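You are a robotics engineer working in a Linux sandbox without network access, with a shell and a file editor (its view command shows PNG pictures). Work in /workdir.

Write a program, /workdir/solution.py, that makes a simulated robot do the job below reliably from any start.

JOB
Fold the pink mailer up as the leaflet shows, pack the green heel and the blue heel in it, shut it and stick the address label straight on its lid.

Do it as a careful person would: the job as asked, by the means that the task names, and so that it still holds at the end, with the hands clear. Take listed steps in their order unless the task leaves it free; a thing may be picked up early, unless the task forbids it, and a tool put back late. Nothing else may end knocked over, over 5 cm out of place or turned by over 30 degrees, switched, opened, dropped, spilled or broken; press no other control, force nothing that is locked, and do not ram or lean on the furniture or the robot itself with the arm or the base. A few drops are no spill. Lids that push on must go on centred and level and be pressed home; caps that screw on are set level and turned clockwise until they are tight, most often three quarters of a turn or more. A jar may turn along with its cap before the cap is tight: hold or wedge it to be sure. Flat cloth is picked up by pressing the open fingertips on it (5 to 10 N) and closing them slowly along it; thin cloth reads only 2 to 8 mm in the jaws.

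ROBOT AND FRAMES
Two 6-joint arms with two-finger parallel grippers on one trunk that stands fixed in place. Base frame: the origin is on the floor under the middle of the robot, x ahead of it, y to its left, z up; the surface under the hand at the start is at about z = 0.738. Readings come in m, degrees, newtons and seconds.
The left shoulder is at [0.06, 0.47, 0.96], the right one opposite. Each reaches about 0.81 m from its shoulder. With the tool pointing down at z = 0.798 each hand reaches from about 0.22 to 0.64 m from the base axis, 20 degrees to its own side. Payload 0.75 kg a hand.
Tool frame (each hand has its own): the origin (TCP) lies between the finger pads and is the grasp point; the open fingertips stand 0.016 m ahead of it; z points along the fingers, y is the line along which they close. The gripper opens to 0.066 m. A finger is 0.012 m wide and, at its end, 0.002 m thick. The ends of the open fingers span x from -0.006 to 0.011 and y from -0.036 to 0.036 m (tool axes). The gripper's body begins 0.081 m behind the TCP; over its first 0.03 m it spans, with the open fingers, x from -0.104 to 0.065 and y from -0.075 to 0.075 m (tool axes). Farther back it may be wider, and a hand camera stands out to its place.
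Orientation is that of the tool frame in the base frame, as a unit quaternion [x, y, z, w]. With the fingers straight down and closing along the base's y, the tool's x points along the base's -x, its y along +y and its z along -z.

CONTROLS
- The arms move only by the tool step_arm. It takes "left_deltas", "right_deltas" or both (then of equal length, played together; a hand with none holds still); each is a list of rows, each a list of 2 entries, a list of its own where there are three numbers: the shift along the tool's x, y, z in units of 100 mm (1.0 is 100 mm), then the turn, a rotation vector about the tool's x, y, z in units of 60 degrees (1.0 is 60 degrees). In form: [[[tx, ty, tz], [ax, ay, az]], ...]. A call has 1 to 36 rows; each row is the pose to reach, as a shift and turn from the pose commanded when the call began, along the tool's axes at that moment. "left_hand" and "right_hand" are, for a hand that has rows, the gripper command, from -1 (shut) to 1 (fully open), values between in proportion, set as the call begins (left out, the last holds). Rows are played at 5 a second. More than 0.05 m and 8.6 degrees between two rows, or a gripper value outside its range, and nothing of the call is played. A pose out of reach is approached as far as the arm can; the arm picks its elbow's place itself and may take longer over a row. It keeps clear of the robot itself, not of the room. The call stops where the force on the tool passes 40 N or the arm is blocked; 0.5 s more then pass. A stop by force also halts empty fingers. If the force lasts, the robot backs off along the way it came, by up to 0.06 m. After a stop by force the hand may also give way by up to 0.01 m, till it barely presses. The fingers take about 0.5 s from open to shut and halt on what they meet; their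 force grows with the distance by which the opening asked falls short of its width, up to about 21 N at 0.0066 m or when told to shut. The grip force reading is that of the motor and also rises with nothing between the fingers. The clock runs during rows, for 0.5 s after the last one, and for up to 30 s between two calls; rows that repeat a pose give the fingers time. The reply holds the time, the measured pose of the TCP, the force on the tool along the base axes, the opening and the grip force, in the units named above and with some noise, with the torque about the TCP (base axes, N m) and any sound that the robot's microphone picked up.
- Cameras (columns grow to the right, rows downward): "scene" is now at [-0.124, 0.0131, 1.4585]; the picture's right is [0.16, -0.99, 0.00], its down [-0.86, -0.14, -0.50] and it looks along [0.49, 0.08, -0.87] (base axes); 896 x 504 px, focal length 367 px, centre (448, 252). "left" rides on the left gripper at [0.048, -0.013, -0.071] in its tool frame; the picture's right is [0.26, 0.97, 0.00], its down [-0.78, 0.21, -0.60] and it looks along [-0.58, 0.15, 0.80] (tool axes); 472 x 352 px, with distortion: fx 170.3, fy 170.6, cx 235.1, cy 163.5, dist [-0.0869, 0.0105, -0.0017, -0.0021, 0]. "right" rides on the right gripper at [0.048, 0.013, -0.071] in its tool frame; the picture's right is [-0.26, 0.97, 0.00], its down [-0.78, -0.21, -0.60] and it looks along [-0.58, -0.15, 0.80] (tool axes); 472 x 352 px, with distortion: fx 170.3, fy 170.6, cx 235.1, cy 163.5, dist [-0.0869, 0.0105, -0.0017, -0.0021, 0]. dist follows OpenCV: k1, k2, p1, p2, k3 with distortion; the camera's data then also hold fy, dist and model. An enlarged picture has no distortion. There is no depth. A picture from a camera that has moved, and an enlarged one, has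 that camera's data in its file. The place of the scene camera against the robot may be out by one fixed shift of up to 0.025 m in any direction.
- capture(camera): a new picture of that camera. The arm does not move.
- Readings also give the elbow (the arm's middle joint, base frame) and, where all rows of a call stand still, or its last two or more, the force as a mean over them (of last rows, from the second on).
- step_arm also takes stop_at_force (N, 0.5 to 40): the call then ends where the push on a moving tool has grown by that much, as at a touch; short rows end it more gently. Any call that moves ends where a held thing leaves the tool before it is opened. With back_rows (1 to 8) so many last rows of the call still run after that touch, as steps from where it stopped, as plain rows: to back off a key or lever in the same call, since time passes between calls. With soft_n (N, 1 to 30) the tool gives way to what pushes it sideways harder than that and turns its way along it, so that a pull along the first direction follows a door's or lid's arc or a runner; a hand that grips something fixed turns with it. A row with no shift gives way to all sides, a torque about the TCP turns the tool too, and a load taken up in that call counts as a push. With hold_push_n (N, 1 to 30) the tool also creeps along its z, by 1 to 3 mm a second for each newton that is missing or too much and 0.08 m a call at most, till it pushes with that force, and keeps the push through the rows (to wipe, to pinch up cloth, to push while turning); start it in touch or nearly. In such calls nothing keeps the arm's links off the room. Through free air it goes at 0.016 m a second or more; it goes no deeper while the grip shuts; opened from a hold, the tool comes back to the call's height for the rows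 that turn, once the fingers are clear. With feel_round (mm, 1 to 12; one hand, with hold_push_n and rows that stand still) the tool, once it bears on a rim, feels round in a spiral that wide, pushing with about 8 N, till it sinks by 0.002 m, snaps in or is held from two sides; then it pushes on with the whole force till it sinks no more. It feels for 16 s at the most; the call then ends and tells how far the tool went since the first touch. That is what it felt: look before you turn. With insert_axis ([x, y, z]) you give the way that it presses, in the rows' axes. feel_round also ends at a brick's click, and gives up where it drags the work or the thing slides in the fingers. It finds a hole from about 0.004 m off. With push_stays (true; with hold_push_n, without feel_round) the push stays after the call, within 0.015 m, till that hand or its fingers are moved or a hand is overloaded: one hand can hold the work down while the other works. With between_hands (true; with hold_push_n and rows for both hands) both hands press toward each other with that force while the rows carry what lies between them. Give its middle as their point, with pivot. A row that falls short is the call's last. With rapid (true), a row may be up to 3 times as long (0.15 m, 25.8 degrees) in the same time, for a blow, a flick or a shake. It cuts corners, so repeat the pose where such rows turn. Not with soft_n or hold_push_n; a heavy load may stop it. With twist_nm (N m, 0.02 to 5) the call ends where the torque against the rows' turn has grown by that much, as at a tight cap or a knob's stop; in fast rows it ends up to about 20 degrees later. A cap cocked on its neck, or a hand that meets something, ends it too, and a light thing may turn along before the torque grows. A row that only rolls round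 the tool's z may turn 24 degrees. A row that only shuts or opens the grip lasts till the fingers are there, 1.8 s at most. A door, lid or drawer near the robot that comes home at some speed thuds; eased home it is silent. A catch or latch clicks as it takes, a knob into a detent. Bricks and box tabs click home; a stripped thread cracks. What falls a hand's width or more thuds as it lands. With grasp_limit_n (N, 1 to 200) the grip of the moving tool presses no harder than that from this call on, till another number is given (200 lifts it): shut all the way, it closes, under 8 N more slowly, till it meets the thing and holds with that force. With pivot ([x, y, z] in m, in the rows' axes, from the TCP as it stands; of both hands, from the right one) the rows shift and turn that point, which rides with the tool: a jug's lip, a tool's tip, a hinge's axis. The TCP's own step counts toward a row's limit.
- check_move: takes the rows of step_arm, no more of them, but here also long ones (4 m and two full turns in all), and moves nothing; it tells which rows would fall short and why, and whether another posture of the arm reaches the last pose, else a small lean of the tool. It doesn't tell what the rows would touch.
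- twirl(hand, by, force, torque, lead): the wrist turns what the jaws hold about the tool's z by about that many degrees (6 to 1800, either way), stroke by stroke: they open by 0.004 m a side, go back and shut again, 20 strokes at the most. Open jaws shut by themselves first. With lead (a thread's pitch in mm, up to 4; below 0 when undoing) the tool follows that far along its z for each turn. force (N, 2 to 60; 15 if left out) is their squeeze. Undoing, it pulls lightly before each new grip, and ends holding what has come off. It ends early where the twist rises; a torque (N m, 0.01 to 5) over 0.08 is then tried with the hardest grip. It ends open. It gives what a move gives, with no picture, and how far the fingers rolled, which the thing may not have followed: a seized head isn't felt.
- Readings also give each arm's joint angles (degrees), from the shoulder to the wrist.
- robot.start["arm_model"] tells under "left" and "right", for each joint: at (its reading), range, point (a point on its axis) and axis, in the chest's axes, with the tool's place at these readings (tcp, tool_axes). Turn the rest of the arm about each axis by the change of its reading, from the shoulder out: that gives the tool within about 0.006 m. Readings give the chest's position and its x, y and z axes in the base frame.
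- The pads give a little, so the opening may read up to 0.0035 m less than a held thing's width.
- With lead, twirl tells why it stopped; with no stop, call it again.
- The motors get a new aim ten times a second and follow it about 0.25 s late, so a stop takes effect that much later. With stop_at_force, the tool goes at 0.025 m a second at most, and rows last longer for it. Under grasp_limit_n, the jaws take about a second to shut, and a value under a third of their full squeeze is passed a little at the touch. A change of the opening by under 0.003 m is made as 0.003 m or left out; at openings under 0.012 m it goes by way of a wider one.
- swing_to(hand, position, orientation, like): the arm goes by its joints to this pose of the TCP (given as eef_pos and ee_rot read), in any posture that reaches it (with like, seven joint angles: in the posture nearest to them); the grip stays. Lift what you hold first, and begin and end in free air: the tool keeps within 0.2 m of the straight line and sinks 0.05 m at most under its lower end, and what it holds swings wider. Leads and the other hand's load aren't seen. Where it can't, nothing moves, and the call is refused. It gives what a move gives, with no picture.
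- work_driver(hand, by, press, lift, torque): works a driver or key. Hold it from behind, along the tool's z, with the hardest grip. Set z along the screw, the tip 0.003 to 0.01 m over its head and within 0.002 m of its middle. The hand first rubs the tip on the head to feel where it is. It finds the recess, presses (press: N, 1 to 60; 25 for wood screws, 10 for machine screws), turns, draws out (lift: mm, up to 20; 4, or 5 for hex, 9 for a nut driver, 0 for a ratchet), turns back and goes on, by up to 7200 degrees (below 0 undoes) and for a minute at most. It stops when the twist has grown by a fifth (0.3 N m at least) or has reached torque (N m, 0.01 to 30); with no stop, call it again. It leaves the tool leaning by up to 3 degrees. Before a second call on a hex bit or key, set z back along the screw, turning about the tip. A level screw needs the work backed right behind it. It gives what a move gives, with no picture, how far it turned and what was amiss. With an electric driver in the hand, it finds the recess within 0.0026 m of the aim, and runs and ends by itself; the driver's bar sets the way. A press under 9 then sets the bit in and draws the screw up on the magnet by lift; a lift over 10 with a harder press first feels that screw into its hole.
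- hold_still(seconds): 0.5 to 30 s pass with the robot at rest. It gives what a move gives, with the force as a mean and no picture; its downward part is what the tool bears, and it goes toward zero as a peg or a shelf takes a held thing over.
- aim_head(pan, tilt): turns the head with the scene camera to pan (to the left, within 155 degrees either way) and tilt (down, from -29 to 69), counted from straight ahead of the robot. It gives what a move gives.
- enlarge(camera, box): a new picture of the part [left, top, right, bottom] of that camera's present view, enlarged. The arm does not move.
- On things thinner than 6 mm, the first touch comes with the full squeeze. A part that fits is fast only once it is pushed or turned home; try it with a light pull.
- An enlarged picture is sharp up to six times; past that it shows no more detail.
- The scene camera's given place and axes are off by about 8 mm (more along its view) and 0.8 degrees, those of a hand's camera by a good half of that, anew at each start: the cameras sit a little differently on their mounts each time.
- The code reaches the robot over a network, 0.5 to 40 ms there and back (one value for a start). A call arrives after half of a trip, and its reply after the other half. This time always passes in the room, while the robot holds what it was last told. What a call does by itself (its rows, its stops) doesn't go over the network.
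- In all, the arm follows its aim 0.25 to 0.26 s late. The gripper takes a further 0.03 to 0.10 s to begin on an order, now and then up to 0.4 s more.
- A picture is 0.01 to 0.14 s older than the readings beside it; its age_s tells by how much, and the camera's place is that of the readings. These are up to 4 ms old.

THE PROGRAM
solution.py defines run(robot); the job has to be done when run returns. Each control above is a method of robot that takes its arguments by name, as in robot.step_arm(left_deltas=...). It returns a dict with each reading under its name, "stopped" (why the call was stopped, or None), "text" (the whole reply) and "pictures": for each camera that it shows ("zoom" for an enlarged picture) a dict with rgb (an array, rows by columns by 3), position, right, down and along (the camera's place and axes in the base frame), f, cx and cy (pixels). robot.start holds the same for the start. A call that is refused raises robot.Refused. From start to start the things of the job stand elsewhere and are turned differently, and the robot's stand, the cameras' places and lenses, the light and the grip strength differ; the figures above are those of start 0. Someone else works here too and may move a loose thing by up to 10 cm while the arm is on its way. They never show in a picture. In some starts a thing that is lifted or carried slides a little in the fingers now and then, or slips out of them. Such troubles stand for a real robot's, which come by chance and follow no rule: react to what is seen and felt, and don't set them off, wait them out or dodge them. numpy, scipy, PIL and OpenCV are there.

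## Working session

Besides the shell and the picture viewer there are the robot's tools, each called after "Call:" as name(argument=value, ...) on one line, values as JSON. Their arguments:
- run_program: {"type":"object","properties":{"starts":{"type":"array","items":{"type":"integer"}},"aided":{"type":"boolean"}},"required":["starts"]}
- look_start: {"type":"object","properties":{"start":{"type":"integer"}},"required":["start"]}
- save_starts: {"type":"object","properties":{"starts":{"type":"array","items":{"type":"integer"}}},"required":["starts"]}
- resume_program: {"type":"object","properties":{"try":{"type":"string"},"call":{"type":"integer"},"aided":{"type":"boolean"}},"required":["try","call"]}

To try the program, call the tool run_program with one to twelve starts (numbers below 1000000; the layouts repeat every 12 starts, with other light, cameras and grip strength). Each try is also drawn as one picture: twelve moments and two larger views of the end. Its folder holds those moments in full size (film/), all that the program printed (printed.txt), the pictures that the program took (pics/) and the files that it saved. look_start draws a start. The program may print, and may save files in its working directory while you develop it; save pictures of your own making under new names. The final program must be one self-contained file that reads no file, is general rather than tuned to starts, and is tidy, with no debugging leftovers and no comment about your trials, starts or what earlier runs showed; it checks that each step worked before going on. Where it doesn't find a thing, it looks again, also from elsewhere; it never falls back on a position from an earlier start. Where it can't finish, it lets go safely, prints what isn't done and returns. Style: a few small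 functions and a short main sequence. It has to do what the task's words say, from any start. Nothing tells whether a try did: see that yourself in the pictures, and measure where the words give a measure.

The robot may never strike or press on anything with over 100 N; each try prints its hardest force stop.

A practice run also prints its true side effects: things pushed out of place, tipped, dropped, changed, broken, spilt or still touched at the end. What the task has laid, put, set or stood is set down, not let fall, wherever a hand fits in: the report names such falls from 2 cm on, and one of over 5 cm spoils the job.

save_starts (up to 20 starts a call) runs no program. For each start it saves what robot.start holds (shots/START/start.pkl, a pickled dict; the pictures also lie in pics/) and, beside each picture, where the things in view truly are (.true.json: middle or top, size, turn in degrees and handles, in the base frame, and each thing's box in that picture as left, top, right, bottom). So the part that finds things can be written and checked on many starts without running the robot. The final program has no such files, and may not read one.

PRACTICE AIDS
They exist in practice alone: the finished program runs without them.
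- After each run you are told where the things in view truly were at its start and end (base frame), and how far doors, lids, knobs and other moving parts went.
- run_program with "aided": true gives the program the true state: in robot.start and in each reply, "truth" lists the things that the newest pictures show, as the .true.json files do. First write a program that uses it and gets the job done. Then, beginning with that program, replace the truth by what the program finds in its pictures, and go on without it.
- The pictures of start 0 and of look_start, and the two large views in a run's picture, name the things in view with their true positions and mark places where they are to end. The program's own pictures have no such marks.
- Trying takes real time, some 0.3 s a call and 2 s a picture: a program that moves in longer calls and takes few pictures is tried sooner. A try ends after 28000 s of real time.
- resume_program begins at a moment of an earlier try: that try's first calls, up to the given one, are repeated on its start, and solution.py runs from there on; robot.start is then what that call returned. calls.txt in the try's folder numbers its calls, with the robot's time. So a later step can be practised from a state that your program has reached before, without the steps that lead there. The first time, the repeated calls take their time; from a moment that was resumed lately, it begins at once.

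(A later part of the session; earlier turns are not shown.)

View /workdir/pics/m.png

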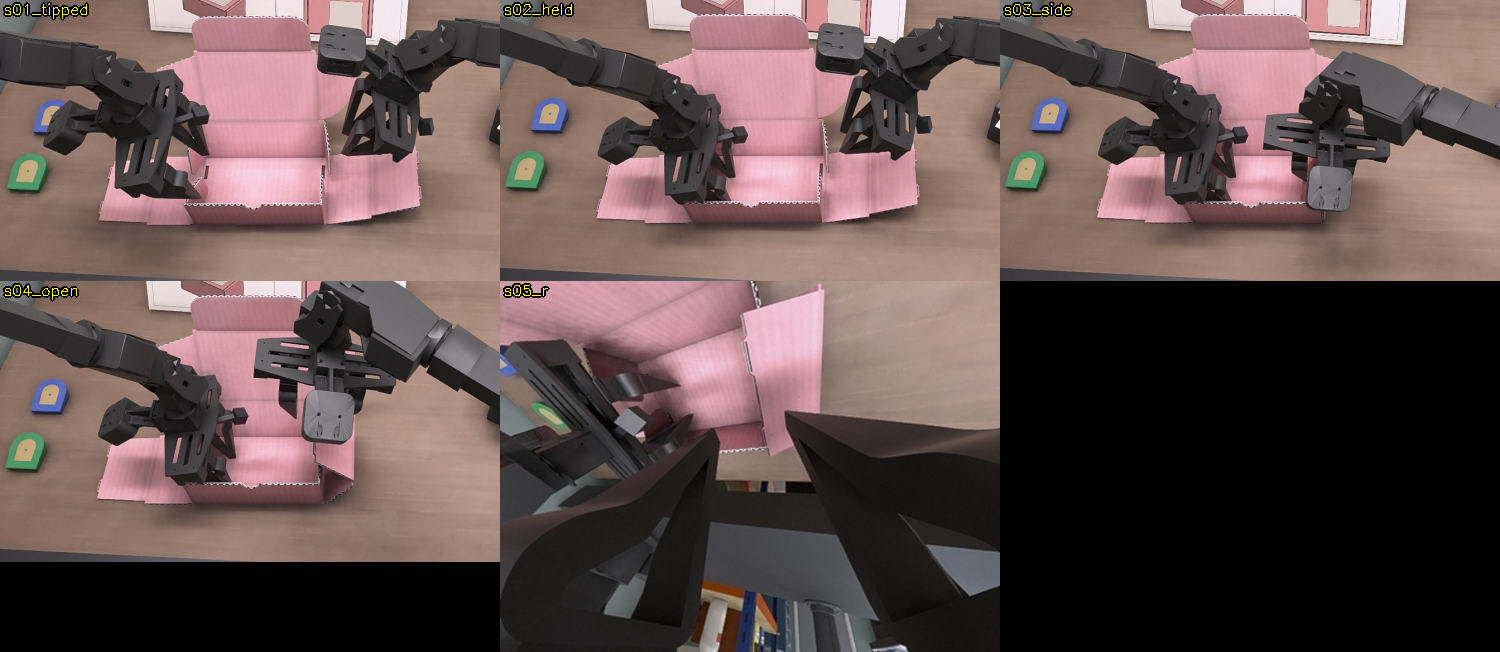

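```bash
cd /workdir && ls dev && cat dev/p5_moves.py
```

```text
004_start16.pkl
004_start3.pkl
base0.py
build.py
calfit.py
calfit2.py
clash.py
d_dev.py
dry.py
e1.py
e10.py
e11.py
e12.py
e13.py
e14.py
e15.py
e16.py
e2.py
e3.py
e4.py
e5.py
e6.py
e7.py
e8.py
e9.py
flat.py
kfit.py
kfit2.py
kfit3.py
kfit4.py
kin.py
lay.py
lib.py
mont.py
p1_math.py
p25_box.py
p2_rig.py
p3_see.py
p5_moves.py
plate.py
rect.py
s2.py
servo.py
show.sh
t1.py
t2.py
tips.py
x_common.py


# ---------------------------------------------------------------- moves on the mailer

OPEN = 66


def sd(a):
    return np.sin(rad(a))


def cd(a):
    return np.cos(rad(a))


def up(T, mm):
    return pose((0, 0, mm / 1000)) @ T


def hand(frame, p, lean, close, finger=0, width=OPEN):
    """A tip pose in mm of the frame. The hand leans by (x, y) degrees; finger = +-1 puts that finger's tip at p."""
    M = turn(np.cross(Z, rad(vec(*lean[:2], 0)))) @ axes(-Z, close)
    return frame @ pose((vec(*p) - finger * width / 2 * M[:, 1]) / 1000, M)


def rest_pose(arm):
    return hand(np.eye(4), (300, -400 * arm.side, 1000), (0, 0), arm.side * X)


def bear(rig, arms, force):
    """Adjusts the downward push of hands that stand on the card."""
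    for _ in range(4):
        arms = [arm for arm in arms if abs(arm.force[2] - force) > 3]
        for arm in arms:
            arm.push[2] -= 0.7 * (force - arm.force[2])
        if arms:
            rig.play({arm: [arm.goal] for arm in arms}, rest=2)


def press(rig, arm, T, force, width=OPEN, high=100):
    rig.travel(arm, up(T, high), grip=width / 1000)
    rig.go(arm, up(T, 6))
    rig.settle(arm)
    arm.push = vec(0, 0, -0.6 * force)
    rig.go(arm, T, step=0.002, rest=2)
    bear(rig, [arm], force)


def hold(rig, arm, x, y, lean, force=20, width=OPEN, flip=1):
    """Holds the card down with both fingertips."""
    press(rig, arm, hand(rig.box, (x, y, 3.5 + 4.8 * sd(lean)), (arm.side * lean, 0), flip * arm.side * Y), force, width)


def lift_off(rig, arm, mm=100):
    arm.push = np.zeros(3)
    rig.go(arm, arm.goal, up(arm.goal, 10), up(arm.goal, mm))


def slide(rig, target, pressing, force, carrying=()):
    """Drags the mailer to target under the pressing hands, a short way at a time."""
    start, tips = rig.box, {arm: arm.goal for arm in (*pressing, *carrying)}
    legs = steps(start, target, 0.03, 12)
    for leg in range(legs):
        boxes = [blend(start, target, (leg + (i + 1) / 4) / legs) for i in range(4)]
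        paths = {arm: [pose(apply(B @ inv(start), T[:3, 3]), T[:3, :3]) for B in boxes] for arm, T in tips.items()}
        for arm in pressing:
            arm.push[:2] = 0.4 * force * unit(paths[arm][-1][:2, 3] - arm.goal[:2, 3] + 1e-9)
        rig.play(paths, rest=0)
        rig.mark('leg', *pressing)
        bear(rig, pressing, force)
    for arm in pressing:
        arm.push[:2] = 0
    rig.box = target


def prise(rig, arm, hinge, out, length, close, angle, force):
    """Lifts a flat flap by the friction of one fingertip that the gripper presses against its edge."""
    finger, holder, way = np.sign(close @ out), rig.other(arm), rig.box[:3, :3] @ out

    def at(a, gap, z=0):
        return hand(rig.box, hinge + (length * cd(a) + gap) * out + (length * sd(a) + z) * Z, 6 * out, close, finger)
    rig.travel(arm, at(0, 4, 90), grip=OPEN / 1000)
    rig.go(arm, at(0, 4, 6))
    rig.settle(arm)
    arm.push = -3 * Z
    rig.go(arm, at(0, 4), step=0.002)
    rig.mark('landed', arm)
    arm.push, holder.push[:2] = -2 * Z - force * way, force * way[:2]
    rig.play({arm: [at(0, 1.5)], holder: [holder.goal]})
    rig.grip(arm, 0, force=force)
    rig.mark('edge', *rig.arms)
    reached = 0
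    for a in range(6, angle + 12, 6):
        arm.push = -force * (way * cd(a) + Z * sd(a))
        rig.go(arm, at(a, 1.5), step=0.002, rest=0)
        rig.mark(f'arc{a}', arm)
        if arm.width < 0.003 or arm.squeeze < 0.5:
            break
        reached = deg(np.arcsin(min(rig.fingertip(arm, finger)[2] / length, 1)))
        if reached > angle:
            break
    arm.push, holder.push[:2] = np.zeros(3), 0
    rig.play({arm: line(arm.goal, at(0, 6, length * sd(reached) + 5), 0.006), holder: [holder.goal]}, {arm: OPEN / 1000})
    return reached


def behind(hinge, out, length, a):
    """Where a fingertip stands to push a flap from behind at angle a."""
    if a < 90:
        depth = np.interp(a, (40, 90), (20, 10))
        return hinge + ((length + 1.5) * cd(a) + 1.5 * sd(a) - 0.3 * depth * cd(a)) * out + max(length * sd(a) - depth, 5) * Z
    return hinge + ((length - 10) * cd(a) + 1.5 * sd(a)) * out + ((length - 10) * sd(a) + 1.5 - 1.5 * cd(a)) * Z


def grip_tuck(rig):
    arm, hinge = rig.left, vec(50, 220, 0)
    path = [hinge + (0, 60, 40), hinge + (0, 60, 6)] + [behind(hinge, Y, 54, a) for a in range(18, 80, 10)]
    rig.go(arm, *[hand(rig.box, p, (0, 12), -Y, -1) for p in path], step=0.008)
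    rig.go(arm, hand(rig.box, hinge + (0, 32 * cd(78), 32 * sd(78)), (0, 12), -Y), grip=0, step=0.011, rest=4)
    rig.mark('pinch', arm)
    if arm.width < 0.0005:
        raise Failed('the tuck is not in the fingers')


def carry_tuck(rig, stages):
    """Moves the pinched tuck through stages: the angles of the floor about its front crease, the back wall, the tuck."""
    for floor, back, tuck in stages:
        places = folded({('front', 0): floor, ('back', 0): back, ('tuck', 0): tuck})
        p = apply(inv(places['front', 0]), apply(places['tuck', 0], vec(50, 252, 1.5)) + places['back', 0][:3, 1])
        rig.go(rig.left, hand(rig.box, p, (0, 90 - floor - back - tuck), -Y), step=0.012, rest=0)
        rig.mark(f'carry{floor},{back}', rig.left)


def press_crease(rig, arm, T, wall, seconds):
    """Presses the front (-1) or back (1) wall down until it stands at 150 degrees."""
    for force in range(24, 70, 5):
        arm.push = rig.box[:3, :3] @ vec(0, -0.3 * wall, -0.8) * force
        rig.go(arm, T, step=0.003)
        _, y, z = rig.fingertip(arm)
        if deg(np.arctan2(z - 1.5, wall * y - 54)) > 145.5 or norm(arm.force) > 32:
            break
    rig.note(rig.robot.hold_still(seconds=seconds))
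    rig.mark(f'pressed{force}', arm)
    arm.push = np.zeros(3)


def behind_lid(rig, a, length=None):
    p = behind(vec(0, 54, 0), Y, length or np.interp(a, (95, 125), (166, 100)), a) + np.interp(a, (90, 120), (6, 0)) * Y
    return hand(rig.box, p, (0, np.interp(a, (80, 110), (0, 20))), -Y)


def flatten_back(rig):
    arm, at = rig.left, partial(behind_lid, rig)
    rig.travel(arm, up(at(52), 110), grip=0)
    rig.go(arm, *map(at, (52, *range(60, 111, 10), 125)), at(130, 60), step=0.015)
    press_crease(rig, arm, at(148, 60), 1, 2)
    rig.go(arm, at(130, 60), *map(at, range(125, 69, -10)), up(at(70), 70))


def right_back(rig):
    arm, at = rig.left, partial(behind_lid, rig)
    rig.travel(arm, pose(-0.2 * rig.box[:3, 0]) @ up(at(70), 90), grip=0)
    rig.go(arm, up(at(50), 125), at(50))
    rig.go(arm, *map(at, (60, 75, 92, 75)), up(at(75), 90), step=0.015)


def flatten_front(rig, arm, seconds=2, first=True):
    hinge = vec(arm.side * 20, -54, 0)

    def at(a, width, z=0):
        return hand(rig.box, behind(hinge, -Y, 60, a) + z * Z, (arm.side * 25, -11), -Y, 1, width)
    start = pose(rig.box[:3, 1] * -0.003) @ at(10, OPEN, 1)
    if first:
        rig.travel(arm, up(start, 70), grip=OPEN / 1000)
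        rig.go(arm, up(start, 30))
        rig.settle(arm, 0.0015)
        rig.go(arm, start, *[at(a, OPEN) for a in range(20, 101, 10)], step=0.008)
        rig.mark('front up', arm)
        rig.go(arm, *[at(a, OPEN) for a in (80, 60, 40)], at(40, OPEN, 45))
        rig.go(arm, at(35, 0, 45), grip=0)
    rig.go(arm, at(35, 0, 15), *[at(a, 0, 4 * (a < 90)) for a in range(50, 131, 10)], step=0.008)
    press_crease(rig, arm, at(148, 0), -1, seconds)
    rig.go(arm, *[at(a, 0) for a in range(130, 69, -20)], at(70, 0, 40))


# Along a back ear's swing: its angle, the hand's lean outward and backward, its twist, the fingertip's height and gap.
BACK_EAR_WAY = np.transpose([(-30, 38, 2, 21, 23, 3), (-10, 38, 5, 18, 19, 3), (10, 38, 5, 14, 17, 4), (30, 38, 3, 8, 16, 5), (60, 38, -8, -6, 19, 7),
                             (90, 38, -16, -10, 23, 7), (120, 36, -24, -12, 28, 7), (150, 33, -28, -12, 32, 6), (175, 33, -29, -12, 33, 4)])


def back_ear_pose(frame, side, e):
    out, back, twist, z, gap = (np.interp(e, BACK_EAR_WAY[0], row) for row in BACK_EAR_WAY[1:])
    p = (side * (85 + 38 * cd(max(e, -10)) + gap * sd(e)), 54 - 38 * sd(e) + gap * cd(e), z)
    return hand(frame, p, (side * out, back), rz(rad(side * twist)) @ -Y, -1, 56)


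def fold_back_ear(rig, arm):
    """Swings an ear right round, so that it springs back to square."""
    def at(e):
        return back_ear_pose(rig.box, arm.side, e)
    outside = pose(rig.box[:3, 0] * arm.side * 0.025) @ up(at(-30), 45)
    rig.travel(arm, pose(rig.box[:3, 0] * arm.side * 0.03) @ up(outside, 50), grip=0.056)
    rig.go(arm, outside, at(-30))
    for angles in ((-10, 5, 20, 35), (50, 65, 80, 95), (110, 125, 140), (155, 175)):
        rig.go(arm, *map(at, angles), step=0.006)
        rig.mark(f'ear{angles[-1]}', arm)
    rig.go(arm, *map(at, range(160, 69, -15)), pose(rig.box[:3, 0] * arm.side * 0.06) @ up(at(70), 90))


def fold_front_ear(rig, arm):
    """Pushes an ear round with the front finger, then squeezes it against the front wall with the rear one."""
    def at(x, y, z, finger=0, width=0, lean=28, twist=-10):
        return hand(rig.box, (arm.side * x, y, z), (arm.side * lean, -3), rz(rad(arm.side * twist)) @ -Y, finger, width)
    rig.go(arm, at(118, -84, 85, 1, 44), grip=0.044)
    rig.go(arm, at(118, -84, 16, 1, 44))
    rig.go(arm, *[at(x, y, 17, 1, 44) for x, y in ((124, -54), (117, -32), (104, -22), (91, -32))], step=0.006)
    rig.mark('ear a', arm)
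    rig.grip(arm, 0, 2)
    rig.go(arm, at(93, -32, 24, twist=12), step=0.008)
    rig.grip(arm, 0.046, 2)
    rig.mark('opened', arm)
    rig.go(arm, at(91, -22, 28, -1, 46, 22, 10), at(55, -22, 33, -1, 46, 16, 0), step=0.008)
    rig.mark('ear b', arm)
    rig.go(arm, at(52, -52, 33, lean=16, twist=0), grip=0, step=0.004, rest=3)
    rig.mark('ear c', arm)


def let_go(rig, arm):
    rig.go(arm, pose(rig.box[:3, 1] * 0.01) @ arm.goal, grip=0.06)
    rig.go(arm, up(arm.goal, 60), step=0.015)


def tip_tray(rig, arm, angle=38):
    """Breaks the crease of the side wall that the other hand holds down, by tipping the pinched tray about it."""
    hinge, T = apply(rig.box, vec(-arm.side * 0.0883, 0, 0)), arm.goal

    def at(a):
        return pose(hinge + turn(rig.box[:3, 1] * rad(-arm.side * a)) @ (T[:3, 3] - hinge), T[:3, :3])
    rig.go(arm, *map(at, np.linspace(0, angle, 7)[1:]), step=0.01, rest=3)
    rig.mark('tipped', *rig.arms)
    rig.go(arm, *map(at, np.linspace(angle, 18, 4)[1:]), step=0.012)
    lift_off(rig, rig.other(arm))
    rig.go(arm, *map(at, (12, 6, 0)), step=0.01)


def fold_side(rig, arm):
    out, hinge = arm.side * X, vec(arm.side * 88.3, -5, 0)

    def raising(a, finger, lean, z=0):
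        return hand(rig.box, behind(hinge, out, 126, a) + z * Z, lean * out, X, finger * arm.side)

    def rolling(x, z, lean, width=OPEN):
        return hand(rig.box, (arm.side * x, -5, z), lean * out, X, -arm.side, width)
    start = pose(rig.box[:3, :3] @ out * 0.012) @ raising(5, 1, 16, 1)
    rig.travel(arm, up(start, 90), grip=OPEN / 1000)
    rig.go(arm, start)
    rig.go(arm, *[raising(a, 1, 16) for a in range(10, 91, 10)], step=0.012)
    rig.mark('side up', arm)
    rig.go(arm, raising(70, 1, 16), raising(50, 1, 16), raising(50, 1, 16, 40), raising(32, -1, 26, 70), raising(28, -1, 26, 25))
    rig.mark('behind', arm)
    rig.go(arm, *[raising(a, -1, 26, -5) for a in range(50, 91, 10)], step=0.012)
    rig.mark('side up', arm)
    for way in ([(72, 110, 26), (55, 100, 26)], [(44, 85, 26), (38, 66, 24)], [(37, 48, 20), (39, 32, 15)]):
        rig.go(arm, *[rolling(*p) for p in way], step=0.006)
        rig.mark('roll', arm)
    rig.go(arm, rolling(80, 22, 8, 10), grip=0, rest=4)
    rig.mark('squeezed', arm)


def move_heel(rig, heel, place):
    arm = rig.left
    grasp = min((hand(heel, (0, 0, 5), (0, 0), k * Y) for k in (1, -1)), key=lambda T: abs(arm.posture(T)[5]))
    drop = min((hand(place, (0, 0, 5), (0, 0), k * Y) for k in (1, -1)), key=lambda T: abs(arm.posture(T)[5]))
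    rig.travel(arm, up(grasp, 80), grip=OPEN / 1000)
    rig.go(arm, up(grasp, 25))
    rig.settle(arm, 0.0015)
    rig.go(arm, grasp, step=0.008)
    rig.grip(arm, 0)
    rig.mark('heel', arm)
    rig.go(arm, up(grasp, 60), up(drop, 60), up(drop, 10))
    rig.go(arm, drop, step=0.004)
    rig.grip(arm, OPEN / 1000)
    rig.go(arm, up(drop, 80))
```

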